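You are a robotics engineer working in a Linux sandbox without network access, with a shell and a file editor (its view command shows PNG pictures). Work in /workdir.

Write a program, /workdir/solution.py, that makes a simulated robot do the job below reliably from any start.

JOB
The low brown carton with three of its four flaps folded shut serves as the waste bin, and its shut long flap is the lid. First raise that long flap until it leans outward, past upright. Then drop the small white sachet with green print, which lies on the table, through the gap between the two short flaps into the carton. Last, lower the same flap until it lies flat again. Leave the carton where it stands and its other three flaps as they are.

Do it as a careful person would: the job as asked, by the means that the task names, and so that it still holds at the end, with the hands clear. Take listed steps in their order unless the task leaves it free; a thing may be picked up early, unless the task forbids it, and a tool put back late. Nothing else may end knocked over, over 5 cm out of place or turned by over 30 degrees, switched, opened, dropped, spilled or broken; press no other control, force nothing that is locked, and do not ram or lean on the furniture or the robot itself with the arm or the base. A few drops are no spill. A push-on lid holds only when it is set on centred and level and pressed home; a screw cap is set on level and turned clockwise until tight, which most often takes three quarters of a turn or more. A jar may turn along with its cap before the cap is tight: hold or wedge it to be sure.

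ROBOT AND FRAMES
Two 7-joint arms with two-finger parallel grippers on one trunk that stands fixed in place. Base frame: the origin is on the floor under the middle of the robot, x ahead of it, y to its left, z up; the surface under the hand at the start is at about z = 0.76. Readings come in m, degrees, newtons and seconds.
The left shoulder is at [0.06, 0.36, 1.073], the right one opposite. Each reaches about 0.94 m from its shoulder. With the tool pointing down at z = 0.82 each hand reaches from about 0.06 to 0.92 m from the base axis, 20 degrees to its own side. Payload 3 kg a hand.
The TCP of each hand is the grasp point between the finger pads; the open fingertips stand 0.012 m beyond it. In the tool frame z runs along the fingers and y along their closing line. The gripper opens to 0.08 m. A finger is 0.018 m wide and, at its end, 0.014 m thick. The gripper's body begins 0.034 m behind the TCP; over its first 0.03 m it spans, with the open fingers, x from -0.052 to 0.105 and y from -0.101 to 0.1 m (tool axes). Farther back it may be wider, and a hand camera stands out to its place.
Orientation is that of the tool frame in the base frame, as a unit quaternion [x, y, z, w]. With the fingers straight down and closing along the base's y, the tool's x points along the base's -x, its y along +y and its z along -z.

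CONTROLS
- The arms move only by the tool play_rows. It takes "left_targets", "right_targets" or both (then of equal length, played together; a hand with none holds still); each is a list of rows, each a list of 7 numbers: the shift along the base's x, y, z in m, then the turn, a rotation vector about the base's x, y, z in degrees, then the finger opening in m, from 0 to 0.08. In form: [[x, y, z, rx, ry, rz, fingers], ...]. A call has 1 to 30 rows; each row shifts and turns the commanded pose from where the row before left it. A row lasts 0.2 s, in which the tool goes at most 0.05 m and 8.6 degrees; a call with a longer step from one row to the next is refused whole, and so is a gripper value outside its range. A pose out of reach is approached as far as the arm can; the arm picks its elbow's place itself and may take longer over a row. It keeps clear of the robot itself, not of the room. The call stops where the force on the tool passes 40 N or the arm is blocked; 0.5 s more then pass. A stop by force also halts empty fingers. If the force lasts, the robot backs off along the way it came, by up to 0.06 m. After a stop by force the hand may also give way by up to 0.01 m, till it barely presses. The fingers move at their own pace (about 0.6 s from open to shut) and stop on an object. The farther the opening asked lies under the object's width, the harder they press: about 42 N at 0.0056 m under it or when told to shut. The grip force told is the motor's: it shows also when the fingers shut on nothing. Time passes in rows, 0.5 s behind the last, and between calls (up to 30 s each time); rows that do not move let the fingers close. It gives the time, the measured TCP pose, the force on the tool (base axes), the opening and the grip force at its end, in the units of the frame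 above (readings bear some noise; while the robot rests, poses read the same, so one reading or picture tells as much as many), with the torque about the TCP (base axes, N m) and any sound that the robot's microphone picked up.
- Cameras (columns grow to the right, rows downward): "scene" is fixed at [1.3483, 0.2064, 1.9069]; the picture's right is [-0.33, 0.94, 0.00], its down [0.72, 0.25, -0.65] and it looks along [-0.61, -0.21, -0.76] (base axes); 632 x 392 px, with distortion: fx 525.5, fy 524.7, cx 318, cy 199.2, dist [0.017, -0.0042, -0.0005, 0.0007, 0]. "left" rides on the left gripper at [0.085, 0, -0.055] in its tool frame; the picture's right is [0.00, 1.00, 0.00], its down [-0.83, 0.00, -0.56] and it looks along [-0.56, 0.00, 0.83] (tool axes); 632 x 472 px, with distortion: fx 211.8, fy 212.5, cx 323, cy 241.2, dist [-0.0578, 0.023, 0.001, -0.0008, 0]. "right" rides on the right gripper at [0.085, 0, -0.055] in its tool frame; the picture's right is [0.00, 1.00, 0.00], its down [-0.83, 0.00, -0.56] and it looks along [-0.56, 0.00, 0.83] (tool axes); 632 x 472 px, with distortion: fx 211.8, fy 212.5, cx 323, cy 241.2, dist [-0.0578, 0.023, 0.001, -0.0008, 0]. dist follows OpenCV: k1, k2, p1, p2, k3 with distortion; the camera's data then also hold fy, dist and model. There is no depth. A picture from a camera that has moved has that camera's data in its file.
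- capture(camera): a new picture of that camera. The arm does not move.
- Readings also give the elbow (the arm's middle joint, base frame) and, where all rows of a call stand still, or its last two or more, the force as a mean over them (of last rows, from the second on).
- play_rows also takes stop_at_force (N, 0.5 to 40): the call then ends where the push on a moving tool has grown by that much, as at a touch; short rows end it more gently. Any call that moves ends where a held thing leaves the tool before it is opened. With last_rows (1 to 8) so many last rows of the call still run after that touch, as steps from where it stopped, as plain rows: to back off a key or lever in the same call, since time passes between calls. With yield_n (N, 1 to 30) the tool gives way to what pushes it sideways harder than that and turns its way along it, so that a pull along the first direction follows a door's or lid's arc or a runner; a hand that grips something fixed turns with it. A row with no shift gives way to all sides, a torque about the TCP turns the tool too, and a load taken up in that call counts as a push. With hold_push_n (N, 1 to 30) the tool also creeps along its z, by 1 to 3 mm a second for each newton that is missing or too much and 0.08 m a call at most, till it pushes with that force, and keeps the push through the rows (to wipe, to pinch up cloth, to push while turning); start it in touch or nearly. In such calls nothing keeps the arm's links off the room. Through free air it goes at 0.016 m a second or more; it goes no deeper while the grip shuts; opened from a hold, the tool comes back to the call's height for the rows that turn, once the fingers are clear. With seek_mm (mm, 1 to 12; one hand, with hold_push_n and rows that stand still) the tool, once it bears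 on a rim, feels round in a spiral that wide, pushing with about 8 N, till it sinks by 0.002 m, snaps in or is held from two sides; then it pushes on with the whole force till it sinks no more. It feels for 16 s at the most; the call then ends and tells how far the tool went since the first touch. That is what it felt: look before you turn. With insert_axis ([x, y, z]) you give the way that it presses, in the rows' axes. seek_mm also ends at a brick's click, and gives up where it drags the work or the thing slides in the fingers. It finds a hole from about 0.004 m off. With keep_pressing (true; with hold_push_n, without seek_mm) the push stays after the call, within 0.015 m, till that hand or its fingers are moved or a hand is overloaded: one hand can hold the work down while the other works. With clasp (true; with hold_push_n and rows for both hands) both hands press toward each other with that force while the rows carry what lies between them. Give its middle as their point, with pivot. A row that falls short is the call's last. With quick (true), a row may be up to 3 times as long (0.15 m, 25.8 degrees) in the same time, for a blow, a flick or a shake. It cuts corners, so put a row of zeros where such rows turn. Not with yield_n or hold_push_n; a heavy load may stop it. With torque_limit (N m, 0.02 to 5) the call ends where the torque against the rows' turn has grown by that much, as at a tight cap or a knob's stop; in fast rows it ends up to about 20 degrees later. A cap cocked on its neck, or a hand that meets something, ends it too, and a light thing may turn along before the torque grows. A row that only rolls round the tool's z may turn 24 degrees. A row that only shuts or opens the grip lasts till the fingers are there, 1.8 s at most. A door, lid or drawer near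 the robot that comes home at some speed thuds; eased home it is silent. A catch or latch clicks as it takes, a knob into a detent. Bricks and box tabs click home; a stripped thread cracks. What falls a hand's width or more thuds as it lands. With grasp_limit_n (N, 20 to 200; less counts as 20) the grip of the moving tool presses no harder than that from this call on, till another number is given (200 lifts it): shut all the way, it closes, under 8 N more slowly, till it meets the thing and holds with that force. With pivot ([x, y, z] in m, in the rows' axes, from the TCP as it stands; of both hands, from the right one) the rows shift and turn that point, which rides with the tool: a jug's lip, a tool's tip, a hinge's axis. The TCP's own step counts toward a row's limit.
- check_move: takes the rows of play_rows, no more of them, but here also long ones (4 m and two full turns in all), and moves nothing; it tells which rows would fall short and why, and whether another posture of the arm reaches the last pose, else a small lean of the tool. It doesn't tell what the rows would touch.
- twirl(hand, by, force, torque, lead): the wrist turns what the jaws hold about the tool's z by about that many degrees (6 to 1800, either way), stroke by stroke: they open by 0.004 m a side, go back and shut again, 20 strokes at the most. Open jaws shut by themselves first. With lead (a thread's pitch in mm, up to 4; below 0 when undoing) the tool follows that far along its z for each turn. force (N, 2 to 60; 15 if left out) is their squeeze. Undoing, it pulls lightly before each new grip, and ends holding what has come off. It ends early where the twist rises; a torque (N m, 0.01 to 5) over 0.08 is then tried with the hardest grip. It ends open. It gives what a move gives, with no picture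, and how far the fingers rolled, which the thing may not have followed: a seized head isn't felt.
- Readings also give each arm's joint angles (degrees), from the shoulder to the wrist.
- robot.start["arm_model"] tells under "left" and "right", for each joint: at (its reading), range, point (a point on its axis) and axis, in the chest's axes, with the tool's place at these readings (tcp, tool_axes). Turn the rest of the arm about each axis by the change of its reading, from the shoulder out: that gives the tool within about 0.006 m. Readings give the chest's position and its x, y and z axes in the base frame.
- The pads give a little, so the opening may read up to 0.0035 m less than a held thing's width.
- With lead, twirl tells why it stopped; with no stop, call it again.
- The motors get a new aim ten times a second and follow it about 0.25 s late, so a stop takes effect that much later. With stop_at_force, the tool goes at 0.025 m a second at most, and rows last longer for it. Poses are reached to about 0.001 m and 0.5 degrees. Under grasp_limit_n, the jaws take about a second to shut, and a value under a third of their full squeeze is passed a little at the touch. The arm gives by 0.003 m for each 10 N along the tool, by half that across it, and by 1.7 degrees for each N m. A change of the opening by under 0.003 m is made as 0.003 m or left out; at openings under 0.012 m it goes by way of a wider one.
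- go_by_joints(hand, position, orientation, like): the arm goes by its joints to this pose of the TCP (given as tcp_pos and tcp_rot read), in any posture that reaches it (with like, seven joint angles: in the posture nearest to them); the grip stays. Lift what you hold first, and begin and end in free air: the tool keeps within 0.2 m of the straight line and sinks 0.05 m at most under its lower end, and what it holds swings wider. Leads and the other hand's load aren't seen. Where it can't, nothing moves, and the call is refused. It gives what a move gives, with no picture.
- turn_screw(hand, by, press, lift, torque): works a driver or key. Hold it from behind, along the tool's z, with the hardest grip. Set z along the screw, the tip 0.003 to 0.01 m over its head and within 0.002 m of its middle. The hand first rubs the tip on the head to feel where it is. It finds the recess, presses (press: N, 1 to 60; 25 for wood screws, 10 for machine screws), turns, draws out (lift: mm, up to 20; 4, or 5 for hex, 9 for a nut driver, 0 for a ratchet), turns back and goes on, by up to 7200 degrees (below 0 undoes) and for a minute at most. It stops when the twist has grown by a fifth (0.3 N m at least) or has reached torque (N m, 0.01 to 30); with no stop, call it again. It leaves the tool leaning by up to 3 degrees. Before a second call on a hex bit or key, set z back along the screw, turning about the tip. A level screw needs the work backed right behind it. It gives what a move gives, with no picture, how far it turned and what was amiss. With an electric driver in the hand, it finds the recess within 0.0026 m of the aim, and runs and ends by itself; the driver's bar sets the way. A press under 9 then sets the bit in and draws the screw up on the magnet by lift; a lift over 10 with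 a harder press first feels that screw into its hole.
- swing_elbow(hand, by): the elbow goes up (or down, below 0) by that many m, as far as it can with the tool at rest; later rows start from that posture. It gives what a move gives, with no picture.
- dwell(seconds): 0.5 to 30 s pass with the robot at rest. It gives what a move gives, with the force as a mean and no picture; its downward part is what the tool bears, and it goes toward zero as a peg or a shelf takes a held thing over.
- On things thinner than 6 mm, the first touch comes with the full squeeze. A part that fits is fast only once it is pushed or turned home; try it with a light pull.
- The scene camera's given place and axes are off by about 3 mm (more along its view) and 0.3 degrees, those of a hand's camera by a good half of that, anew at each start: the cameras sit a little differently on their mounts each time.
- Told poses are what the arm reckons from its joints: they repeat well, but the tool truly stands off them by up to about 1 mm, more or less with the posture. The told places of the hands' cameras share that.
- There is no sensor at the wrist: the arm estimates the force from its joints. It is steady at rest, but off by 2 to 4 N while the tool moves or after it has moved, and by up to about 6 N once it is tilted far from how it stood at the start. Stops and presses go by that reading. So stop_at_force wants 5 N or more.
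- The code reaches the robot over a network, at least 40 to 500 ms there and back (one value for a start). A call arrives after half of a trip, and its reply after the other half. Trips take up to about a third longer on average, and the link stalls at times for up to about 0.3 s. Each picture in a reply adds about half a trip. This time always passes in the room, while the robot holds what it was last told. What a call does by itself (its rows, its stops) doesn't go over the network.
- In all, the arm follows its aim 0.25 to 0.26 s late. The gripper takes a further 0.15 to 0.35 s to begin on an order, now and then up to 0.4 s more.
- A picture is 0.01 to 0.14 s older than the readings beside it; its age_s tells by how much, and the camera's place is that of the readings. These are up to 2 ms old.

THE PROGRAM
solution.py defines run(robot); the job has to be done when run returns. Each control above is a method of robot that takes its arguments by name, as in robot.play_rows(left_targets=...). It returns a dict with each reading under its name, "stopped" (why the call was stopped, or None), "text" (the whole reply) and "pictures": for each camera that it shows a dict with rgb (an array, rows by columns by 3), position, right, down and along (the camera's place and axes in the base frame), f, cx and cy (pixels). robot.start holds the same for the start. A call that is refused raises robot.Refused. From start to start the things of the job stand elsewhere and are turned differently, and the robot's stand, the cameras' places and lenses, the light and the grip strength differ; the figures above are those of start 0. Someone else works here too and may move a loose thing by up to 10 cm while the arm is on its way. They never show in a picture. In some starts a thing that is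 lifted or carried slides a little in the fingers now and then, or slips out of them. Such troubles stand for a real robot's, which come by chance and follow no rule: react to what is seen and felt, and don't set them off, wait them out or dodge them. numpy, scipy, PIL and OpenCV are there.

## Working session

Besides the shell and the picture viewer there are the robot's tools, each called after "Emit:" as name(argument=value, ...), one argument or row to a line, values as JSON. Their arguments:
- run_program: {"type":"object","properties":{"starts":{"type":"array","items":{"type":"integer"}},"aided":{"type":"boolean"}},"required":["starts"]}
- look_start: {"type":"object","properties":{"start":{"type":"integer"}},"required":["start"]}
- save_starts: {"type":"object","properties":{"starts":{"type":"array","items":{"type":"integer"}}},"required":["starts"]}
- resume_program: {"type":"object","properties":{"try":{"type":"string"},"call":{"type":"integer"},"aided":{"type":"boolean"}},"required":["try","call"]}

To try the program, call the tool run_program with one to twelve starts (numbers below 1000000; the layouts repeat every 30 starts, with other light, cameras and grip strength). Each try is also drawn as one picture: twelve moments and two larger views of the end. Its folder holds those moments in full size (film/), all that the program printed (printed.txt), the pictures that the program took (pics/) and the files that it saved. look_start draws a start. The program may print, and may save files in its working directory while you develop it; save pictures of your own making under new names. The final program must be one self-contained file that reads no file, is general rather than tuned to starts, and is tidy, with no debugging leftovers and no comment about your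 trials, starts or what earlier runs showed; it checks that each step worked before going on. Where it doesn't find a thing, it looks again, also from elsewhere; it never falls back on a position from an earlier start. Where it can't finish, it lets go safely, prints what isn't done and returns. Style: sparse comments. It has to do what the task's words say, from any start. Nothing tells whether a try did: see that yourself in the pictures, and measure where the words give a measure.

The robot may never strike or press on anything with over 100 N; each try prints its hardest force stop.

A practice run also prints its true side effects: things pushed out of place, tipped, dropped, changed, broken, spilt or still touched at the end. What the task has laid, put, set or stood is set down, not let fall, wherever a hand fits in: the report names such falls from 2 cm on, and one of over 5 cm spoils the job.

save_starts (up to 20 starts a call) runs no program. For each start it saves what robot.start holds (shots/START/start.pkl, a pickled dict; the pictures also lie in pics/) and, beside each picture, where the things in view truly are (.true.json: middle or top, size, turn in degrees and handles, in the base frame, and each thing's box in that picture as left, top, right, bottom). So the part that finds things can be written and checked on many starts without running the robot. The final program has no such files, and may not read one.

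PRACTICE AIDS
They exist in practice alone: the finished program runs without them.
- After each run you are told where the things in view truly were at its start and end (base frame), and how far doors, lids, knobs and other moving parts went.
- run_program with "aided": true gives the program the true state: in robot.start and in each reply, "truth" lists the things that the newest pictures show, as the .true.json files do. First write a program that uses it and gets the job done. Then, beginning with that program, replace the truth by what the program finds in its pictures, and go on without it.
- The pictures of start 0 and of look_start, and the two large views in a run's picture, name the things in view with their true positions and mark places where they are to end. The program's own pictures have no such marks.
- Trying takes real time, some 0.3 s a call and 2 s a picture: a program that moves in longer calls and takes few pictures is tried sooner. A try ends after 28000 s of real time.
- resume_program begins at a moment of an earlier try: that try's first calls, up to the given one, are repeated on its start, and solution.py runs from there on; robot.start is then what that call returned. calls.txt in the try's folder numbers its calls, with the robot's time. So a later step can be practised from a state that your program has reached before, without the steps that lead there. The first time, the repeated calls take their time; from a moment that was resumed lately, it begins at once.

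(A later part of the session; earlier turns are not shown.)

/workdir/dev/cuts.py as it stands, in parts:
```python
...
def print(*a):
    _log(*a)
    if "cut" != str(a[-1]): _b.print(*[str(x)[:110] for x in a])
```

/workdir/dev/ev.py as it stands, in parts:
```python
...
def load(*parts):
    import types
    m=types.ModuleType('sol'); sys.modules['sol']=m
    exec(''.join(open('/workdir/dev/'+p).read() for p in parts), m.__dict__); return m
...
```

View /workdir/v/b.png

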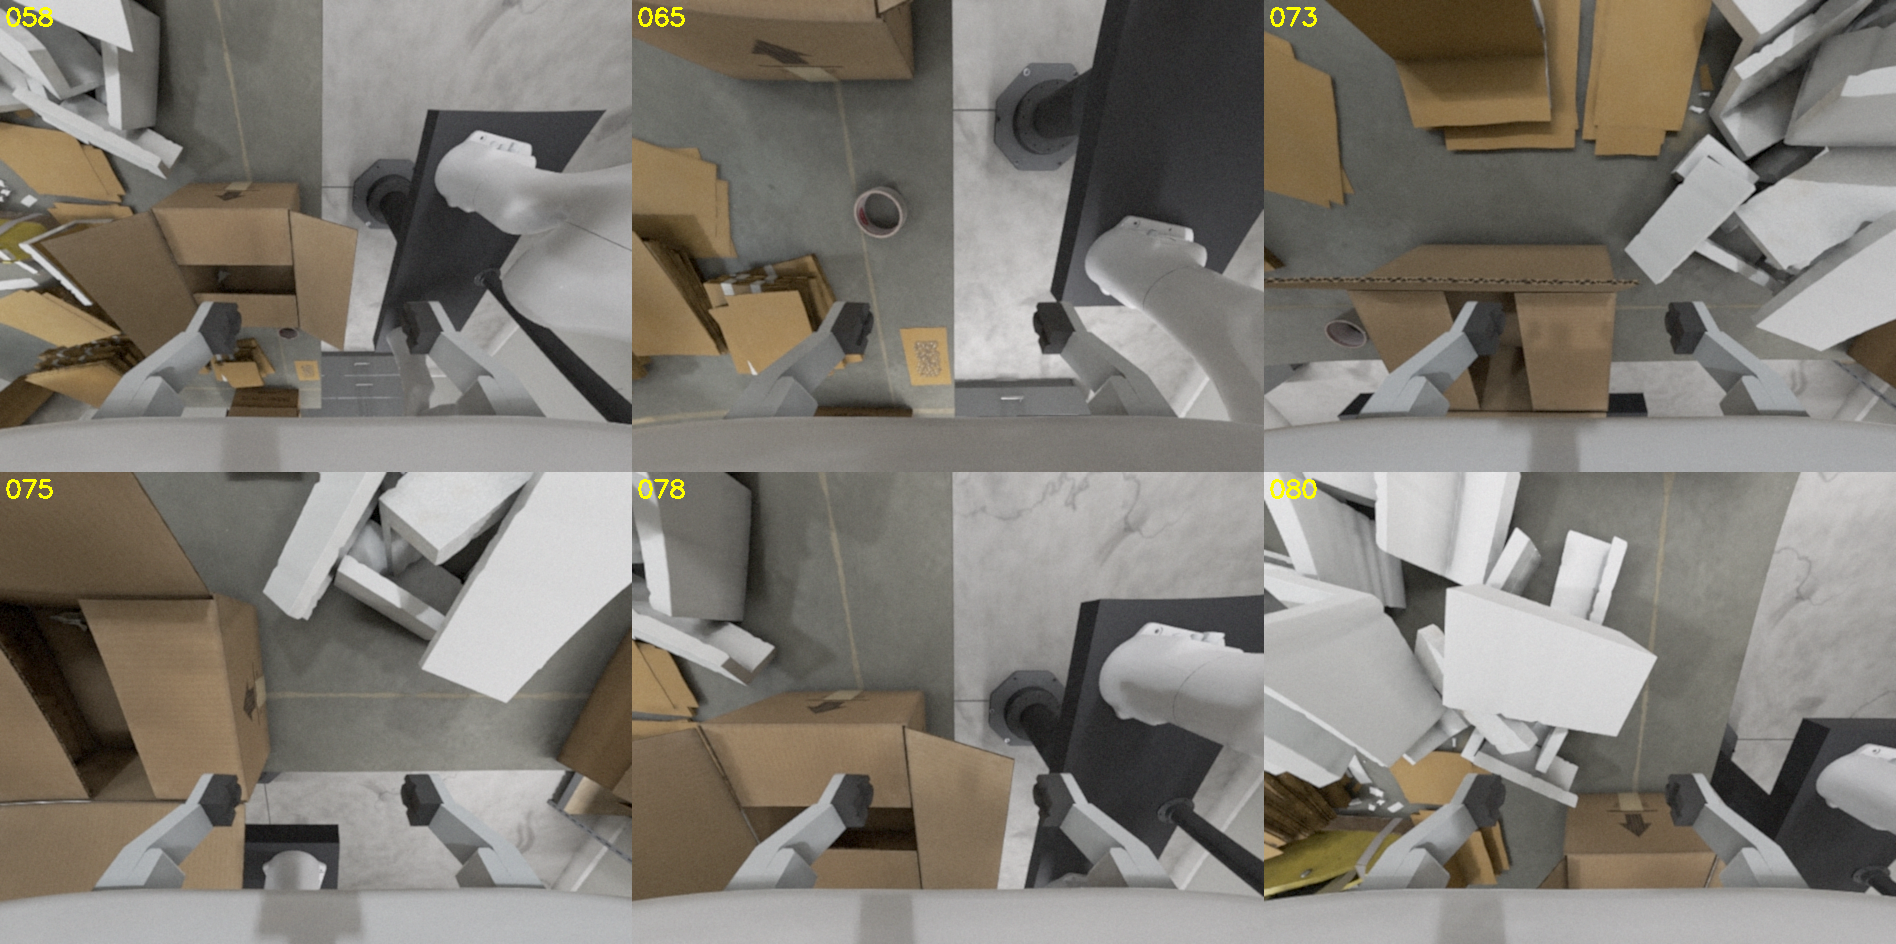

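```bash
cd /workdir/runs/037_start12028; ls pics/*.png | tr '\n' ' '; sed -n 1,36p calls.txt | tr '\n' ';'; python3 - <<'E'
import cv2, numpy as np
names=['022_left','026_left','029_left','040_left','045_left','050_right']
ims=[cv2.imread(f'pics/{n}.png') for n in names]
for im,n in zip(ims,names):
    cv2.putText(im,n,(5,25),0,0.8,(0,255,255),2)
g=np.vstack([np.hstack(ims[:3]),np.hstack(ims[3:])])
g=(255*(g/255.)**0.7).astype(np.uint8)
cv2.imwrite('/workdir/v/b.png',g)
E
cat /workdir/dev/check.py
```

```text
pics/000_left.png pics/000_right.png pics/000_scene.png pics/004_scene.png pics/005_right.png pics/006_left.png pics/009_right.png pics/010_scene.png pics/018_scene.png pics/019_right.png pics/020_left.png pics/022_left.png pics/024_scene.png pics/026_left.png pics/027_scene.png pics/029_left.png pics/040_left.png pics/041_scene.png pics/045_left.png pics/050_right.png pics/052_right.png pics/055_right.png pics/057_scene.png pics/058_right.png pics/059_left.png pics/061_left.png pics/065_right.png pics/069_left.png pics/073_right.png pics/075_right.png pics/078_right.png pics/080_right.png pics/082_scene.png pics/083_right.png pics/084_left.png pics/086_right.png pics/087_scene.png pics/095_scene.png pics/096_right.png pics/097_left.png 1 4.5 s play_rows;2 7.5 s play_rows;3 7.6 s capture;4 7.8 s capture;5 8.0 s capture;6 12.7 s play_rows;7 12.8 s capture;8 13.0 s capture;9 18.0 s play_rows;10 23.9 s play_rows;11 25.8 s play_rows;12 28.9 s play_rows;13 29.1 s capture;14 29.2 s capture;15 29.4 s capture;16 34.0 s play_rows;17 34.1 s capture;18 34.3 s capture;19 36.7 s play_rows;20 36.8 s capture;21 36.9 s capture;22 41.7 s play_rows;23 41.8 s capture;24 44.5 s play_rows;25 46.6 s play_rows;26 47.4 s play_rows;27 52.2 s play_rows;28 54.2 s play_rows;29 55.7 s play_rows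;30 58.2 s play_rows;31 58.3 s capture;32 58.5 s capture;33 64.8 s play_rows;34 66.5 s play_rows;35 66.6 s capture;36 68.6 s play_rows;"""Sheet of the last look into the carton and the last scene picture of each try."""
from ev import *
import glob,re
ims=[];lab=[]
for d in sorted(glob.glob(f'/workdir/runs/{sys.argv[1]}_start*')):
    i=int(d.split('start')[1]); x,y,_=true_carton(truth(i%30))
    P=[(f,json.load(open(f[:-4]+'.json'))) for f in sorted(glob.glob(d+'/pics/*.png'))]
    f=[f for f,p in P if np.linalg.norm(np.array(p['position'])-[x,y,1.05])<0.056][-1]
    ims.append(np.clip(cv2.imread(f)[50:290,200:450]*1.5,0,255).astype(np.uint8)); lab.append(i)
    t=open(d+'/printed.txt').read().strip()
    if t: print(i,t)
mont(ims,5,'/workdir/v/a.png',1.0,lab)
```

View /workdir/v/b.png

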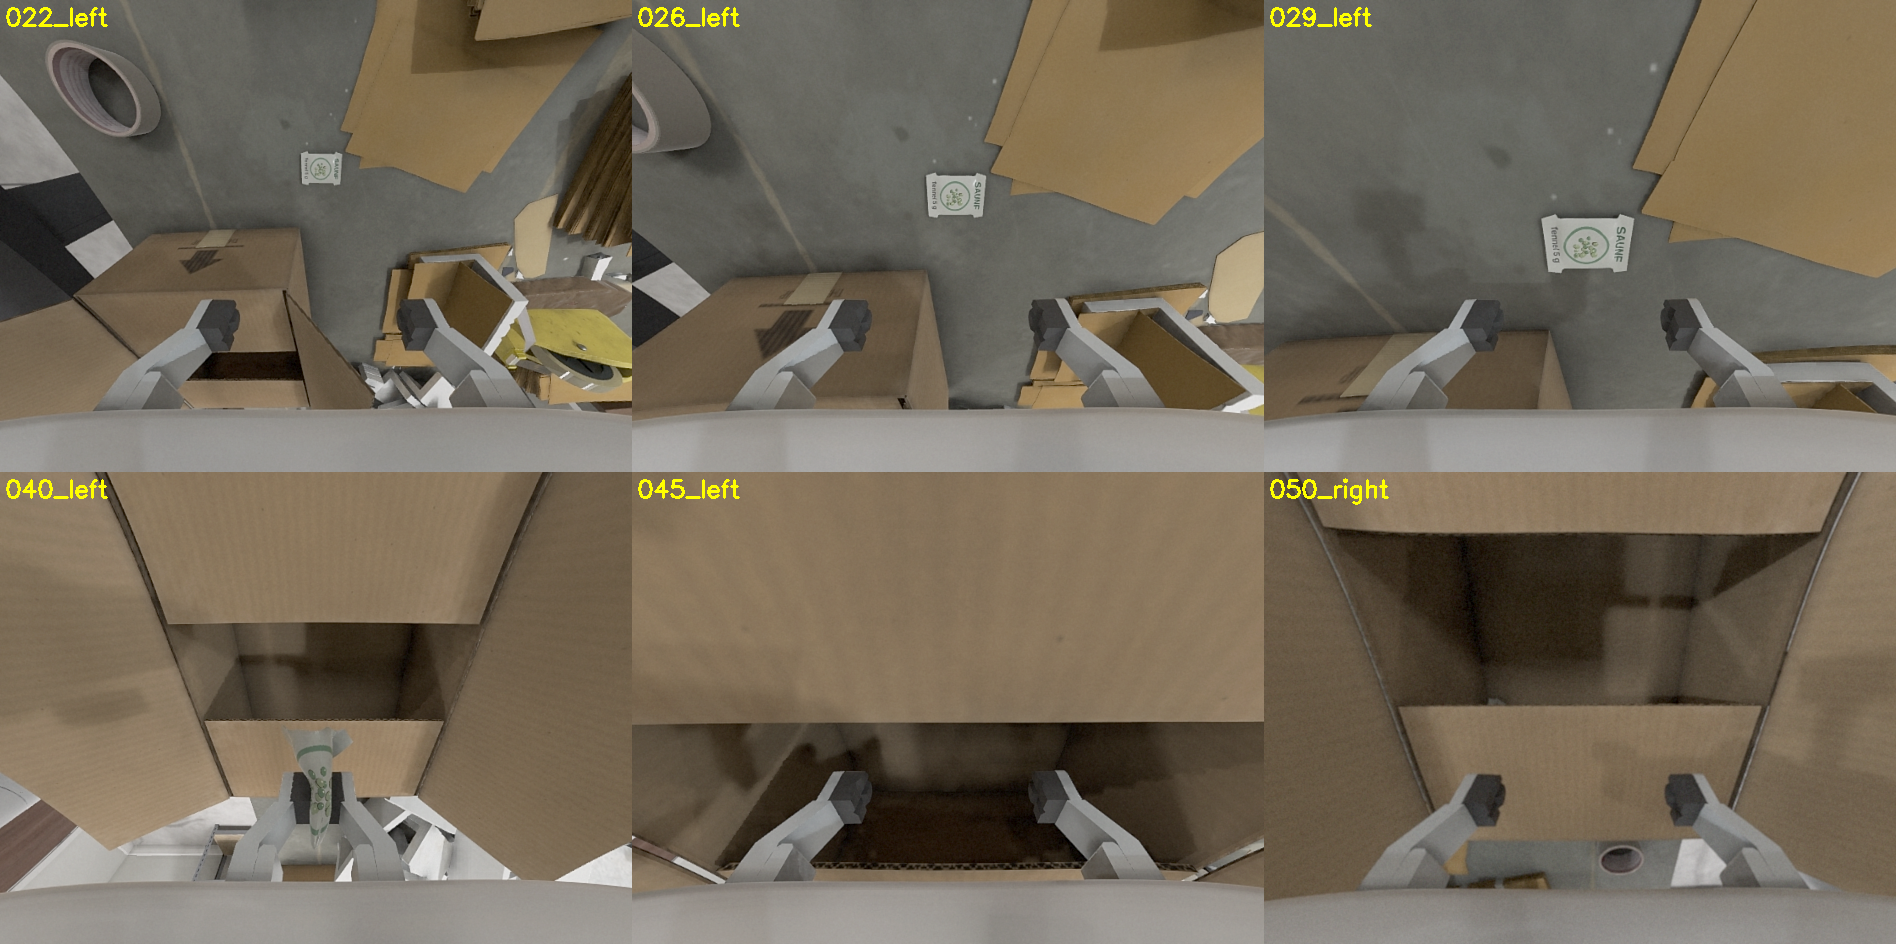

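```bash
cd /workdir/runs/037_start12028; python3 - <<'E'
import cv2, numpy as np
names=['052_right','055_right']
ims=[cv2.imread(f'pics/{n}.png') for n in names]
z=cv2.resize(ims[1][230:310,190:297],(632,472),interpolation=cv2.INTER_CUBIC)
ims.append(z)
for im,n in zip(ims,names+['zoom']):
    cv2.putText(im,n,(5,25),0,0.8,(0,255,255),2)
g=np.hstack(ims)
g=(255*(g/255.)**0.6).astype(np.uint8)
cv2.imwrite('/workdir/v/b.png',g)
E
cd /workdir/dev; grep -n "def seen_inside" -A62 p2_sachet.py; grep -n "def " p2_sachet.py p5_job.py; cat t40.py
```

```text
p2_sachet.py:12:def pale_patches(pale, shown, cell):
p2_sachet.py:14:    def disc(width):
p2_sachet.py:32:def spot_sachets(view, carton, middle, half, cell):
p2_sachet.py:69:    def __init__(self, views, carton, middle, half=0.45, cell=0.005):
p2_sachet.py:86:    def distance(self, points):
p5_job.py:4:    def __init__(self, robot):
p5_job.py:12:    def view(self, camera, picture=None):
p5_job.py:16:    def holder(self):
p5_job.py:19:    def best(self, plan, *args):
p5_job.py:23:    def park(self, keep=None):
p5_job.py:28:    def go(self, arm, pose):
p5_job.py:34:    def first_look(self):
p5_job.py:46:    def locate_carton(self, views):
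p5_job.py:55:    def survey(self):
p5_job.py:63:    def outlooks(self):
p5_job.py:78:    def credit(self, sachet):
p5_job.py:80:        def nearest(places, default):
p5_job.py:89:    def spot(self, views, *area):
p5_job.py:90:        def rank(sachet):
p5_job.py:96:    def find_sachet(self):
p5_job.py:108:    def swing_lid(self, finger):
p5_job.py:128:    def raise_lid(self):
p5_job.py:134:    def lower_lid(self):
p5_job.py:143:    def look_again(self, arm):
p5_job.py:155:    def close_in(self):
p5_job.py:170:    def pick(self):
p5_job.py:188:    def hold_aside(self, arm):
p5_job.py:195:    def set_down(self, arm):
p5_job.py:200:    def drop(self, arm):
p5_job.py:218:    def clings(self, arm):
p5_job.py:226:    def shake_off(self, arm):
p5_job.py:241:    def lid_in_the_way(self):
p5_job.py:249:    def deliver(self):
p5_job.py:266:    def work(self):
p5_job.py:277:    def recover(self):
p5_job.py:288:    def let_go(self):
p5_job.py:294:    def undone(self):
p5_job.py:300:def run(robot):
p5_job.py:303:    def attempt(*steps):
from inside import *
S=load('p0_head.py','p1_vision.py','p2_sachet.py'); G=[g for g in gather(S) if g[4] and (':9045:' in g[0] or ':9031:' in g[0])]
ims=[];ims2=[];lab=[]
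for name,view,c,t,ins in G[:5]:
    cell=0.002
    grid=S.plane_grid(c.world([0,0,0]),0.16,cell,0.765); shown=c.covers(grid)&c.shows_through_gap(grid,view.eye)&view.sees(grid); px=view.project(grid)[0]
    pale,warmth,tint=(view.read(im,px) for im in (view.log[...,2],view.warmth,view.tint)); pale=0.8*pale-1.4*warmth
    print(name,c.local(view.eye).round(2))
    for mask,core,ring,contrast in S.pale_patches(pale,shown,cell):
        centre,size,yaw=cv2.minAreaRect(grid[mask][:,:2].astype(np.float32)); size=np.sort(size)[::-1]+cell
        if np.linalg.norm(centre-t[:2])<0.04: print('  ',size.round(3),'fill %.2f con %.2f warm %.2f ring %.2f tint %.3f'%(mask.sum()*cell**2/size.prod(),contrast,np.median(warmth[core]),np.median(warmth[ring]),tint[core].mean()))
    rgb=view.read(np.ascontiguousarray(view.picture['rgb'][...,::-1]),px); im=np.clip(rgb*2.0,0,255).astype(np.uint8); im[~shown]//=3
    ims.append(im); lab.append(name); ims2.append(cv2.cvtColor((np.clip((pale-np.median(pale[shown])+0.5)/1.8,0,1)*255*shown).astype(np.uint8),cv2.COLOR_GRAY2BGR))
mont(ims+ims2,len(ims),'/workdir/v/b.png',1.5,lab+['']*len(ims))
```

View /workdir/v/b.png

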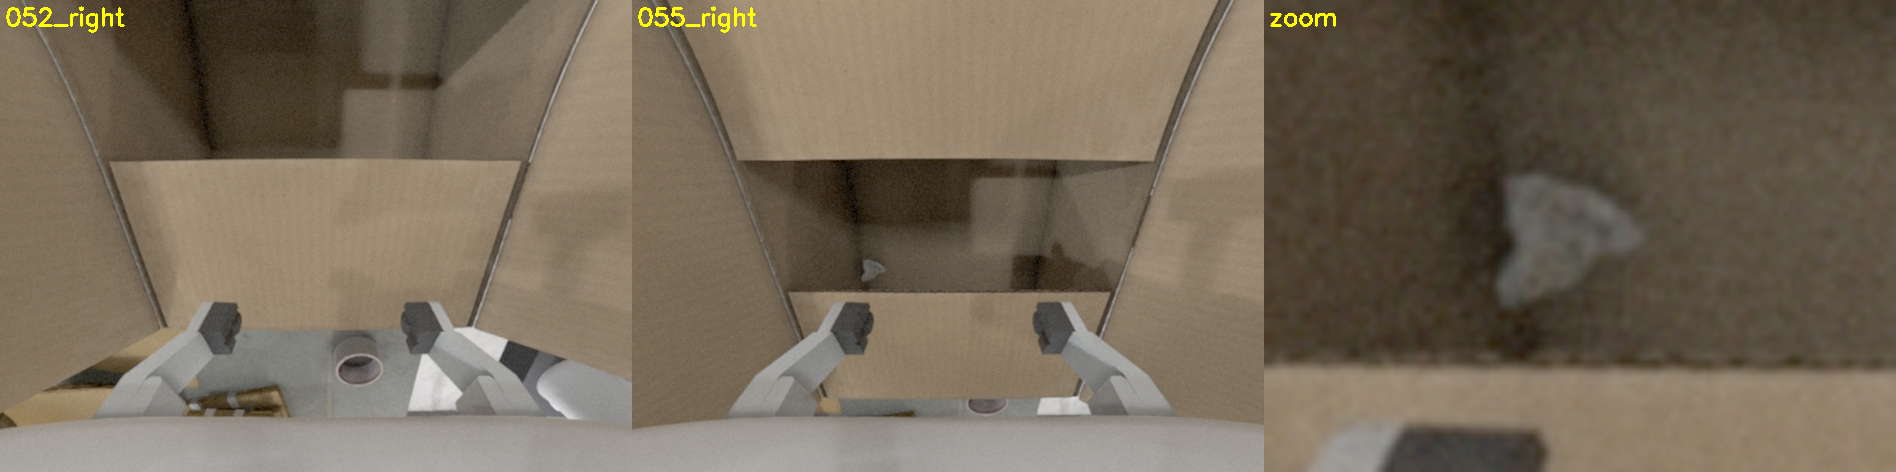

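```bash
cd /workdir/dev; cat p2_sachet.py | sed -n 1,68p; grep -n "def covers" -A8 p1_vision.py; grep -n "def shows_through_gap" -A14 p1_vision.py; cat inside.py | head -50; cat t41.py
```

```text
@dataclass(frozen=True)
class Sachet:
    at: np.ndarray  # under its middle, on what it lies on
    yaw: float  # of its long side
    size: np.ndarray
    score: float
    inside: bool


def pale_patches(pale, shown, cell):
    """(mask, core, ring round it, contrast) of isolated pale patches as large as the sachet, flat or folded."""
    def disc(width):
        return cv2.getStructuringElement(cv2.MORPH_ELLIPSE, (2 * round(width / cell / 2) + 1,) * 2)

    pale = cv2.morphologyEx(np.where(shown, pale, pale[shown].min()), cv2.MORPH_CLOSE, disc(0.008))
    rise = cv2.morphologyEx(np.where(shown, pale, np.median(pale[shown])), cv2.MORPH_TOPHAT, disc(0.065)) * shown
    for level in (0.2, 0.32, 0.5, 0.75, 1.0, 1.3):
        patches = cv2.morphologyEx((rise > level).astype(np.uint8), cv2.MORPH_OPEN, disc(0.006))
        _, labels, stats, _ = cv2.connectedComponentsWithStats(patches)
        for label, (_, _, width, height, area) in enumerate(stats):
            if label and 3e-4 < area * cell ** 2 < 4.5e-3 and max(width, height) * cell < 0.1:
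                mask = (labels == label).astype(np.uint8)
                core = cv2.erode(mask, disc(0.008)) > 0
                ring = cv2.dilate(mask, disc(0.022)) > cv2.dilate(mask, disc(0.006))
                if core.sum() > 3 and shown[ring].mean() > 0.5:
                    contrast = np.median(pale[mask > 0]) - np.percentile(pale[ring & shown], 80)
                    yield mask > 0, core, ring & shown, contrast * shown[ring].mean()


def spot_sachets(view, carton, middle, half, cell):
    """What looks like the sachet on the table, on top of the carton or inside it."""
    found = []
    for floor, inside in ((TABLE, False), (SHORT_TOP, False), (TABLE, True)):
        grid = plane_grid(middle, half, cell, floor + SACHET_THICK)
        if inside:
            shown = carton.covers(grid) & carton.shows_through_gap(grid, view.eye)
        else:
            shown = ~carton.hides(grid, view.eye) & (carton.covers(grid) == (floor > TABLE))
            shown &= (floor == TABLE) | ~carton.shows_through_gap(grid, view.eye)
        shown &= view.sees(grid)
        if not shown.any():
            continue
        pixels = view.project(grid)[0]
        pale, warmth, tint, brown = (view.read(image, pixels)
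                                     for image in (view.log[..., 2], view.warmth, view.tint, view.brown))
        if inside:
            pale = 0.4 * pale - 2.1 * warmth  # lit card can be as bright as a sachet in shadow
        for mask, core, ring, contrast in pale_patches(pale, shown, cell):
            centre, size, yaw = cv2.minAreaRect(grid[mask][:, :2].astype(np.float32))
            size, yaw = np.sort(size)[::-1] + cell, yaw + 90 * (size[1] > size[0])
            if not (0.028 < size[0] < 0.085 and size[1] < 0.065 and mask.sum() * cell ** 2 > size.prod() / 2):
                continue
            warm = np.median(warmth[core])
            green = tint[core].mean() - 0.2 * max(warm, 0)
            printed = np.ptp(np.percentile(tint[core], [15, 85]))
            score = contrast + 10 * min(green, 0.04) + 5 * min(printed, 0.04)
            if floor == TABLE and not inside:
                score -= 0.5 * brown[ring].mean()  # white tape on card looks much alike
            if contrast > 0.2 and (warm < 0.36 if inside else warm < 0.16 and green > 0.015 and printed > 0.011):
                found.append(Sachet(np.array([*centre, floor]), yaw, size, score, inside))
    return found


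class Clutter:
    """Where the table round the sachet is not bare."""

from ev import *
import glob
def gather(S):
    out=[]
    for f in sorted(glob.glob('/workdir/runs/0*/views.pkl')):
        for v in pickle.load(open(f,'rb')):
            if not v.get('carton') or v['camera']=='scene' or 'fennel sachet' not in v['truth']: continue
            c=S.Carton(*v['carton']); t=np.array(v['truth']['fennel sachet']['centre']); eye=np.array(v['picture']['position'])
            e=c.local(eye)
            if abs(e[0])>0.2 or abs(e[1])>0.25: continue
            ins=bool(c.covers(t) and t[2]<0.85)
            if ins and not c.shows_through_gap(t[None],eye)[0]: continue
            w=S.View(v['picture'],v['cast']); w.free=v['free'].astype(np.float32)
            out.append((f.split('/')[-2][2:].replace('_start',':')+':%d'%v['n'],w,c,t,ins))
    return out
if __name__=='__main__':
    S=load('p0_head.py','p1_vision.py','p2_sachet.py'); G=gather(S); miss=[];fp=[];sc=[]
    for name,w,c,t,ins in G:
        f=[s for s in S.spot_sachets(w,c,c.world([0,0,0]),0.25,0.002) if s.inside]
        good=[s.score for s in f if ins and np.linalg.norm(s.at[:2]-t[:2])<0.04]; bad=[s.score for s in f if not ins]
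        if ins: sc.append(max(good,default=0))
        if ins and sc[-1]<0.6: miss.append((name,round(sc[-1],2)))
        if bad: fp.append((name,round(max(bad),2)))
    print(len(G),'views',len(sc),'positive; scores',np.round(np.percentile(sc,[0,5,25,50]),2),'\nmiss',miss,'\nfalse',fp)
from t32 import *
from multiprocessing import Pool
cv2.setNumThreads(1)
rng=np.random.default_rng(0)
bad=('7:9020','7:9023')
def near(g): return abs(g[2].local(g[1].eye)[0])<0.06
G=[g for g in G if (not g[4] or near(g)) and not g[0].startswith(bad) and not g[0].startswith(('9004:','9002:0[0-5]')) and g[0] not in ('9002:052','9002:054','9002:056','9002:064')]
seen=set(); G=[g for g in G if not (g[3] is None and g[0].split(':')[0] in ('9020','9023'))]
print(len(G),sum(g[4] for g in G))
def aug(w,gain,noise):
    p=dict(w.picture); p['rgb']=np.clip(p['rgb']*gain+rng.normal(0,noise,p['rgb'].shape),0,255).astype(np.uint8)
    cast=(float(np.median(S.hues(w.log)[0]-w.warmth)),float(np.median(S.hues(w.log)[1]-w.tint)))
    v=S.View(p,cast); v.free=w.free; return v
def test(arg):
    a,b,gain,noise=arg
    M=types.ModuleType('sol'); sys.modules['sol']=M
    s2=re.sub(r"pale = [\d.]+ \* pale - [\d.]+ \* warmth",f"pale = {a}*pale - {b}*warmth",src).replace("((TABLE, False), (SHORT_TOP, False), (TABLE, True))","((TABLE, True),)")
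    exec(s2,M.__dict__)
    miss=[];fp=[];sc=[]
    for name,w,c,t,ins in G:
        f=[s for s in M.spot_sachets(aug(w,gain,noise),c,c.world([0,0,0]),0.2,0.002) if s.inside]
        good=[s.score for s in f if ins and (t is None or np.linalg.norm(s.at[:2]-t[:2])<0.04)]; bad=[s.score for s in f if not ins]
        if ins: sc.append(max(good,default=0))
        if ins and sc[-1]<0.6: miss.append(name)
        if bad: fp.append(round(float(max(bad)),2))
    return f"{arg} {np.round(np.percentile(sc,[0,5,25,50]),2)} miss {miss} false {len(fp)} max {max(fp,default=0)}"
args=[(a,b,g,n) for a,b in eval(sys.argv[1]) for g,n in ((1,0),(0.7,2),(1.4,2))]
with Pool(2) as P:
    for r in P.map(test,args): print(r)
```

```bash
cd /workdir/dev; sed -n 60,330p p5_job.py
```

```text
        self.carton = replace(self.carton, lid=lid_angle(views, self.carton))
        return views

    def outlooks(self):
        """Sets of pictures from one place after another, each with the area to search in it."""
        over_gap = [(0, 0, 1.05), (0, 0.05, 1.05), (0, -0.05, 1.05)]
        around = [(u, side * v, 1.15) for side in (1, -1)
                  for u, v in ((0.3, 0.15), (0.1, 0.3), (-0.2, 0.3), (0.1, 0.55))]
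        for spot in (over_gap + [None] if self.dropped else [None] + over_gap) + around + [None]:
            if spot is None:
                yield self.survey(), ((self.carton.x, self.carton.y), 0.7, 0.003)
                continue
            spot = self.carton.world(spot)
            cost, pose, arm = self.best(plan_look, self.carton, spot)
            if cost < np.inf:
                self.go(arm, pose)
                yield [self.view(arm.name)], (spot, 0.35, 0.002)

    def credit(self, sachet):
        """How far to believe in a find, by its looks and by where the sachet can have got to."""
        def nearest(places, default):
            return min((np.linalg.norm(sachet.at[:2] - place[:2]) for place in places), default=default)

        if nearest([arm.shoulder for arm in self.arms], 0) > 0.95 or nearest(self.refuted, 1) < 0.03:
            return 0
        if sachet.inside and self.held is None:
            return 0
        return sachet.score - 1.5 * max(nearest(self.trail, 0) - 0.15, 0)

    def spot(self, views, *area):
        def rank(sachet):
            return self.credit(sachet) - min(16 * np.linalg.norm(sachet.size - SACHET_SIZE), 0.4)

        found = [sachet for view in views for sachet in spot_sachets(view, self.carton, *area)]
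        return max((sachet for sachet in found if self.credit(sachet) > 0.6), key=rank, default=None)

    def find_sachet(self):
        """Searches the table, the carton's top and its inside."""
        for views, area in self.outlooks():
            self.sachet = self.spot(views, *area)
            if self.sachet:
                self.dropped, self.trail = self.sachet.inside, [self.sachet.at]
                self.clutter = Clutter(views, self.carton, self.sachet.at)
                return
        self.trail, self.refuted = [], []
        if not self.dropped:
            raise Trouble("the sachet is not to be seen")

    def swing_lid(self, finger):
        """Carries the lid round its hinge and returns the arm, still at the lid."""
        for _ in range(3):
            cost, poses, arm = self.best(plan_swing, self.carton, finger)
            if cost == np.inf:
                raise Trouble("the lid is out of reach")
            self.go(arm, poses[0])
            if self.locate_carton([self.view(arm.name), self.view("scene")]):
                break
        else:
            raise Trouble("the carton does not stay in place")
        above, entry, *arc = plan_swing(arm, self.carton, finger)[1]
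        arm.move([above, entry], step=0.012, stop_at_force=12)
        try:
            arm.move(arc, step=0.015)
        finally:
            reached = np.linalg.norm(np.array(arc)[:, :3] - arm.pose[:3], axis=1).argmin()
            self.carton = replace(self.carton, lid=swing_angles(self.carton, finger)[reached])
        return arm

    def raise_lid(self):
        self.swing_lid(-1).draw_back(0.1)
        self.survey()
        if self.carton.lid < LEANING:
            raise Trouble("the lid does not lean outward")

    def lower_lid(self):
        arm = self.swing_lid(1)
        height = arm.feel_for(LID_TOP, step=0.0007, force=10)
        self.carton = replace(self.carton, lid=SHUT)
        arm.draw_back(0.1)
        self.survey()
        if height > 0.006 or self.carton.lid > SHUT:
            raise Trouble("the lid does not lie flat")

    def look_again(self, arm):
        """Finds the sachet near where it was, with the hand's camera unless that can't see the place."""
        views = [self.view(arm.name), self.view("scene")]
        self.locate_carton(views)
        place = self.sachet.at[None] + [0, 0, SACHET_THICK]
        hidden = self.carton.hides(place, views[0].eye)[0] or not views[0].sees(place)[0]
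        sachet = self.spot(views if hidden else views[:1], self.sachet.at, 0.16, 0.0015)
        if not sachet or sachet.inside:
            self.refuted.append(self.sachet.at)
            raise Trouble("the sachet is not where it was")
        self.sachet, self.trail = sachet, [sachet.at]

    def close_in(self):
        """Brings a hand over the sachet, first high, then low, till the plan holds; returns the arm and its grasp."""
        cost, grasp, arm = self.best(plan_grasp, self.sachet, self.carton, self.clutter)
        for look in range(5):
            if cost == np.inf:
                raise Trouble("no room to take the sachet")
            over = backed(grasp, 0.14)
            self.go(arm, over if look else arm.in_reach(shifted(over, [0, 0, max(1.03 - over[2], 0)])))
            self.look_again(arm)
            before = grasp
            cost, grasp = plan_grasp(arm, self.sachet, self.carton, self.clutter)
            if look and cost < np.inf and np.all(np.abs(grasp - before) < [0.025, 0.025, 0.025, 12, 12, 25]):
                return arm, grasp
        raise Trouble("the sachet does not stay in place")

    def pick(self):
        arm, grasp = self.close_in()
        arm.move([backed(grasp, 0.14), backed(grasp, 0.05)], step=0.02, stop_at_force=12)
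        seen = self.spot([self.view(arm.name)], self.sachet.at, 0.16, 0.0015)
        if seen and np.linalg.norm(seen.at - self.sachet.at) > 0.01:
            raise Trouble("the sachet has moved")
        arm.move([grasp], step=0.01, stop_at_force=12)
        if arm.feel_for(self.sachet.at[2]) > 0.008:
            raise Trouble("something is under the fingers")
        arm.move([shifted(arm.pose, [0, 0, 0.001])])
        self.held = (self.sachet.at - arm.pose[:3]) @ tool_axes(arm.pose) * [1, 0, 0]
        arm.jaws(0.0)
        arm.draw_back(0.14)
        # Jaws that read as empty may still pinch a thin edge, so the camera decides.
        if not arm.holds() and self.spot([self.view(arm.name)], self.sachet.at, 0.1, 0.0015):
            arm.jaws(OPEN)
            raise Trouble("the fingers missed the sachet")

    def hold_aside(self, arm):
        cost, pose = plan_aside(arm, self.carton, self.clutter)
        if cost == np.inf:
            raise Trouble("no room beside the carton")
        self.go(arm, backed(pose, 0.2))
        return pose

    def set_down(self, arm):
        arm.play([self.hold_aside(arm)], step=0.01, stop_at_force=10)
        arm.jaws(OPEN)
        arm.draw_back(0.14)

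    def drop(self, arm):
        for _ in range(3):
            cost, pose = plan_drop(arm, self.carton, self.held)
            if cost == np.inf:
                raise Trouble("the gap is out of reach")
            self.go(arm, backed(pose, 0.14))
            if self.locate_carton([self.view(arm.name), self.view("scene")]):
                break
        else:
            raise Trouble("the carton does not stay in place")
        pose = plan_drop(arm, self.carton, self.held)[1]
        arm.move([backed(pose, 0.1), pose], step=0.02, stop_at_force=12)
        arm.jaws(OPEN)
        self.trail.append(arm.rest[:2])
        self.shake_off(arm)
        self.dropped = True
        arm.draw_back(0.12)

    def clings(self, arm):
        """Whether something pale shows round the open fingers, against the carton's brown inside."""
        view = self.view(arm.name)
        points = in_base(arm.pose, lattice([0.01], np.arange(-0.06, 0.06, 0.001), np.arange(-0.02, 0.045, 0.001)))
        pixels = view.project(points[view.sees(points)])[0]
        light, warmth = view.read(view.log[..., 2], pixels), view.read(view.warmth, pixels)
        return np.mean((warmth < 0.2) & (light > np.median(light) + 0.3)) > 0.01

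    def shake_off(self, arm):
        """A folded sachet may hang on a finger: works it off inside the gap till the fingers are bare."""
        pose = arm.pose
        for heading in (90, 0, None) * 3:
            if not self.clings(arm):
                return
            if heading is None:
                arm.jaws(0.0)
                arm.jaws(OPEN)
            else:
                a, b = plan_shake(arm, self.carton, self.carton.yaw + heading)
                arm.move([a, a, b, b] * 4 + [pose], step=0.1, quick=True)
        if self.clings(arm):
            raise Trouble("the sachet hangs on a finger")

    def lid_in_the_way(self):
        """Whether the sachet had better be taken up with the lid down."""
        if self.carton.lid == SHUT and self.sachet.at[2] > TABLE:
            return True
        shut, raised = (self.best(plan_grasp, self.sachet, replace(self.carton, lid=lid), self.clutter)[0]
                        for lid in (SHUT, max(self.carton.lid, RAISED)))
        return raised > shut + (0.3 if self.carton.lid == SHUT else 2.0)

    def deliver(self):
        """Raises the lid and drops the sachet into the gap, from whatever state they are in."""
        if not self.holder() and self.lid_in_the_way():
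            if self.carton.lid > SHUT:
                self.lower_lid()
            self.pick()
        if self.carton.lid < LEANING:
            if self.holder() and self.best(plan_swing, self.carton, -1)[0] == np.inf:
                self.set_down(self.holder())
                self.find_sachet()
            elif self.holder():
                self.hold_aside(self.holder())
            self.raise_lid()
        if not self.holder():
            self.pick()
        self.drop(self.holder())

    def work(self):
        if not self.carton:
            self.first_look()
        for _ in range(4):
            if not self.holder() and not (self.sachet and self.sachet.inside):
                self.find_sachet()
            if self.dropped:
                return self.lower_lid()
            self.deliver()
        raise Trouble("the sachet does not get into the carton")

    def recover(self):
        """Draws the hands back from whatever they were at and takes stock."""
        for arm in self.arms:
            arm.note(self.robot.dwell(seconds=0.5))
            if arm.pose[2] < (0.95 if arm.shut() else 1.1):
                arm.play([backed(arm.pose, 0.1)], step=0.02, stop_at_force=15)
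        if self.holder() and not self.holder().holds():
            self.set_down(self.holder())
        if self.carton:
            self.survey()

    def let_go(self):
        if self.holder():
            self.set_down(self.holder())
        if self.carton:
            self.park()

    def undone(self):
        lid_up = self.dropped or (self.carton and self.carton.lid > SHUT)
        faults = (not self.dropped, "the sachet is not in the carton"), (lid_up, "the lid does not lie flat")
        return " and ".join(words for fault, words in faults if fault)


def run(robot):
    job = Job(robot)

    def attempt(*steps):
        try:
            for step in steps:
                step()
            return True
        except (Trouble, robot.Refused) as trouble:
            print("Setback:", trouble)
            return False

    if attempt(job.work) or any(attempt(job.recover, job.work) for _ in range(9)):
        if not job.sachet:
            print("The sachet was let go in the gap, but could not be seen inside the carton.")
        return
    attempt(job.recover)
    attempt(job.let_go)
    print("Not done:", job.undone())
```

```bash
cd /workdir/dev; cat t32.py; cat > t42.py <<'E'
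from ev import *
S=load('p0_head.py','p1_vision.py','p2_sachet.py')
d='/workdir/runs/037_start12028/pics/'
def pic(n):
    p=json.load(open(d+n+'.json')); p['rgb']=cv2.imread(d+n+'.png')[...,::-1].copy(); return p
import inspect
print(inspect.getsource(S.View) if False else '')
E
sed -n 1,60p p1_vision.py; sed -n 1,60p p5_job.py; cat ev.py
```

```text
from inside import *
import re,os,types
src=''.join(open('/workdir/dev/'+p).read() for p in ('p0_head.py','p1_vision.py','p2_sachet.py'))
S=load('p0_head.py','p1_vision.py','p2_sachet.py'); G=gather(S)
def extra(pattern):
    out=[]
    for d in sorted(glob.glob(f'/workdir/runs/{pattern}_start*')):
        i=int(d.split('start')[1]); c=S.Carton(*true_carton(truth(i%30)),35.0)
        for f in sorted(glob.glob(d+'/pics/*.png')):
            p=json.load(open(f[:-4]+'.json'))
            if np.linalg.norm(np.array(p['position'])-c.world([0,0,1.05]))<0.056:
                cam=f[:-4].split('_')[-1]
                out.append((f'{i}:{os.path.basename(f)[:3]}',S.View(pic(f),S.colour_cast(pic(d+f'/pics/000_{cam}.png'))),c,None,True))
    return out
G+=extra('010')+extra('02[1-9]')
print(len(G),'views; negative',sum(not g[4] for g in G))
if __name__=='__main__':
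  res={}
  for k,g in ((0,1),(0.3,1.25),(0.5,1.5),(0.65,1.8),(0.8,2),(1,2)):
    M=types.ModuleType('sol'); sys.modules['sol']=M
    key="        for mask, core, ring, contrast in pale_patches"; assert key in src
    exec(src.replace(key,f"        if inside: pale = {g}*(pale - {k}*view.read(view.log[...,0],pixels))\n"+key),M.__dict__)
    miss=[];fp=[];sc=[]
    for name,w,c,t,ins in G:
        f=[s for s in M.spot_sachets(w,c,c.world([0,0,0]),0.25,0.002) if s.inside]
        good=[s.score for s in f if ins and (t is None or np.linalg.norm(s.at[:2]-t[:2])<0.04)]; bad=[s.score for s in f if not ins]
        if ins: sc.append(max(good,default=0))
        if ins and sc[-1]<0.7: miss.append((name,round(float(sc[-1]),2)))
        if bad: fp.append((name,round(float(max(bad)),2)))
    res[k]=np.array(sc)
    print(k,g,len(sc),np.round(np.percentile(sc,[0,5,25,50]),2),'miss',miss,'false',fp)
  for k in res:
    if k: print('union',k,np.round(np.percentile(np.maximum(res[0],res[k]),[0,5,25,50]),2))


def hues(log):
    """Red against blue, and green against both, of a logarithmic picture."""
    red, green, blue = np.moveaxis(log, -1, 0)
    return red - blue, green - (red + blue) / 2


def colour_cast(picture):
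    """Hues of the grey things in a picture."""
    warmth, tint = hues(np.log(cv2.GaussianBlur(np.asarray(picture["rgb"], np.float32), (0, 0), 1.2) + 10))
    grey = warmth < np.percentile(warmth, 24)
    return np.median(warmth[grey]), np.median(tint[grey])


class View:
    """A picture with its camera; `blind` lists point sets whose outlines hide the room."""

    def __init__(self, picture, cast, blind=()):
        self.picture = picture
        self.eye = np.asarray(picture["position"], float)
        self.axes = np.array([picture[k] for k in ("right", "down", "along")], float)
        self.log = np.log(cv2.GaussianBlur(np.asarray(picture["rgb"], np.float32), (0, 0), 0.7) + 10)
        warmth, tint = hues(self.log)
        self.warmth, self.tint = cv2.GaussianBlur(warmth, (0, 0), 1.0) - cast[0], tint - cast[1]
        self.brown = np.clip((self.warmth - 0.2) / 0.15, 0, 1)
        self.free = np.zeros_like(self.warmth)
        self.free[2:-2, 2:-2] = 1
        for points in blind:
            pixels, ahead = self.project(points, limit=12)
            if ahead.sum() > 2:
                cv2.fillConvexPoly(self.free, cv2.convexHull(pixels[ahead].astype(np.int32)), 0)
        self.slopes = {}

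    def project(self, points, limit=4):
        p = self.picture
        x, y, z = np.moveaxis((np.asarray(points) - self.eye) @ self.axes.T, -1, 0)
        x, y = x / np.maximum(z, 1e-4), y / np.maximum(z, 1e-4)
        ahead = (z > 0.005) & (x * x + y * y < limit)
        x, y = np.where(ahead, x, 0), np.where(ahead, y, 0)
        k1, k2, p1, p2, k3 = p.get("dist", np.zeros(5))
        r = np.minimum(x * x + y * y, 4)
        radial = 1 + r * (k1 + r * (k2 + r * k3))
        col = p["cx"] + p["f"] * (x * radial + 2 * p1 * x * y + p2 * (r + 2 * x * x))
        row = p["cy"] + p.get("fy", p["f"]) * (y * radial + p1 * (r + 2 * y * y) + 2 * p2 * x * y)
        return np.where(ahead[..., None], np.stack([col, row], -1), -9).astype(np.float32), ahead

    def read(self, image, pixels):
        grid = pixels if pixels.ndim == 3 else pixels[None]
        values = cv2.remap(image, grid, None, cv2.INTER_LINEAR)
        return values if pixels.ndim == 3 else values[0]

    def sees(self, points):
        return self.read(self.free, self.project(points)[0]) > 0.99

    def edge_strength(self, points, tangents, blur):
        """Colour contrast, 0 to 1, across short pieces of line."""
        if blur not in self.slopes:
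            soft = cv2.GaussianBlur(self.log, (0, 0), blur)
            gain = np.hypot(blur, 1.0) * 2.5 / 8


class Job:
    def __init__(self, robot):
        self.robot = robot
        self.arms = [Arm(robot, "left"), Arm(robot, "right")]
        self.casts = {camera: colour_cast(picture) for camera, picture in robot.start["pictures"].items()}
        self.carton = self.sachet = self.clutter = self.held = None
        self.trail, self.refuted = [], []  # where the sachet has lately been, and where it proved not to be
        self.dropped = False

    def view(self, camera, picture=None):
        picture = picture or self.robot.capture(camera=camera)["pictures"][camera]
        return View(picture, self.casts[camera], [part for arm in self.arms for part in arm.outlines(camera)])

    def holder(self):
        return next((arm for arm in self.arms if arm.shut()), None)

    def best(self, plan, *args):
        """(cost, pose or poses, arm) for the empty hand that does best with a planner."""
        return min(((*plan(arm, *args), arm) for arm in self.arms if not arm.shut()), key=lambda entry: entry[0])

    def park(self, keep=None):
        for arm in self.arms:
            if arm is not keep and not arm.shut():
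                arm.park(self.carton)

    def go(self, arm, pose):
        self.park(keep=arm)
        if arm.shut():
            self.trail.append(pose[:2])
        arm.travel(pose, self.carton)

    def first_look(self):
        views = [self.view(camera, picture) for camera, picture in self.robot.start["pictures"].items()]
        self.carton = find_carton(views, SHUT)
        for yaw, x in ((90, 0.42), (45, 0.55), (135, 0.35)):
            if self.carton:
                return
            for arm in self.arms:
                arm.move([arm.unwound(make_pose([x, arm.rest[1], 1.28], -arm.side * yaw))])
            self.carton = find_carton([self.view(camera) for camera in self.casts], SHUT)
        if not self.carton:
            raise Trouble("the carton is not to be seen")

    def locate_carton(self, views):
        """Updates the carton's pose; tells whether it still stands where it was taken to be."""
        tracked = track_carton(views, self.carton)
        found = tracked or find_carton(views, self.carton.lid)
        if not found:
            raise Trouble("the carton is not to be seen")
        self.carton = found
        return bool(tracked)

    def survey(self):
        """Looks at the carton and its lid with all cameras, the empty hands at rest."""
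        self.park()
        views = [self.view(camera) for camera in self.casts]
        self.locate_carton(views)
        self.carton = replace(self.carton, lid=lid_angle(views, self.carton))
import pickle, json, sys, time, numpy as np, cv2
sys.path.insert(0,'/workdir')
from mont import mont
np.set_printoptions(precision=4, suppress=True, linewidth=200)
def load(*parts):
    import types
    m=types.ModuleType('sol'); sys.modules['sol']=m
    exec(''.join(open('/workdir/dev/'+p).read() for p in parts), m.__dict__); return m
def truth(i):
    th={}
    for c in ['scene','left','right']:
        for t in json.load(open(f'/workdir/shots/{i}/pics/000_{c}.true.json'))['things']: th.setdefault(t['name'],t)
    return th
def true_carton(th):
    c=th['small stock carton']; yaw=c['yaw']+90
    try:
        a=np.subtract(th['small stock carton left flap']['pivot'],th['small stock carton right flap']['pivot']); yaw=np.degrees(np.arctan2(-a[0],a[1]))
    except KeyError: pass
    return c['centre'][0],c['centre'][1],yaw
def start(i): return pickle.load(open(f'/workdir/shots/{i}/start.pkl','rb'))
def draw(S,view,c,lines=None,scale=1):
    im=np.ascontiguousarray(view.picture['rgb'][...,::-1]).copy()
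    im[view.free==0]//=2
    im=cv2.resize(im,None,fx=scale,fy=scale,interpolation=cv2.INTER_CUBIC)
    p,t=S.sample_lines(lines or S.carton_lines(c.lid)); w=c.world(p); ok=view.sees(w)&~c.hides(w,view.eye)
    for x,y in view.project(w[ok])[0]: cv2.circle(im,(int((x+.5)*scale),int((y+.5)*scale)),1,(0,255,0),-1)
    return im
def pic(path):
    p=json.load(open(path[:-4]+'.json')); p['rgb']=cv2.imread(path)[...,::-1]; return p
```

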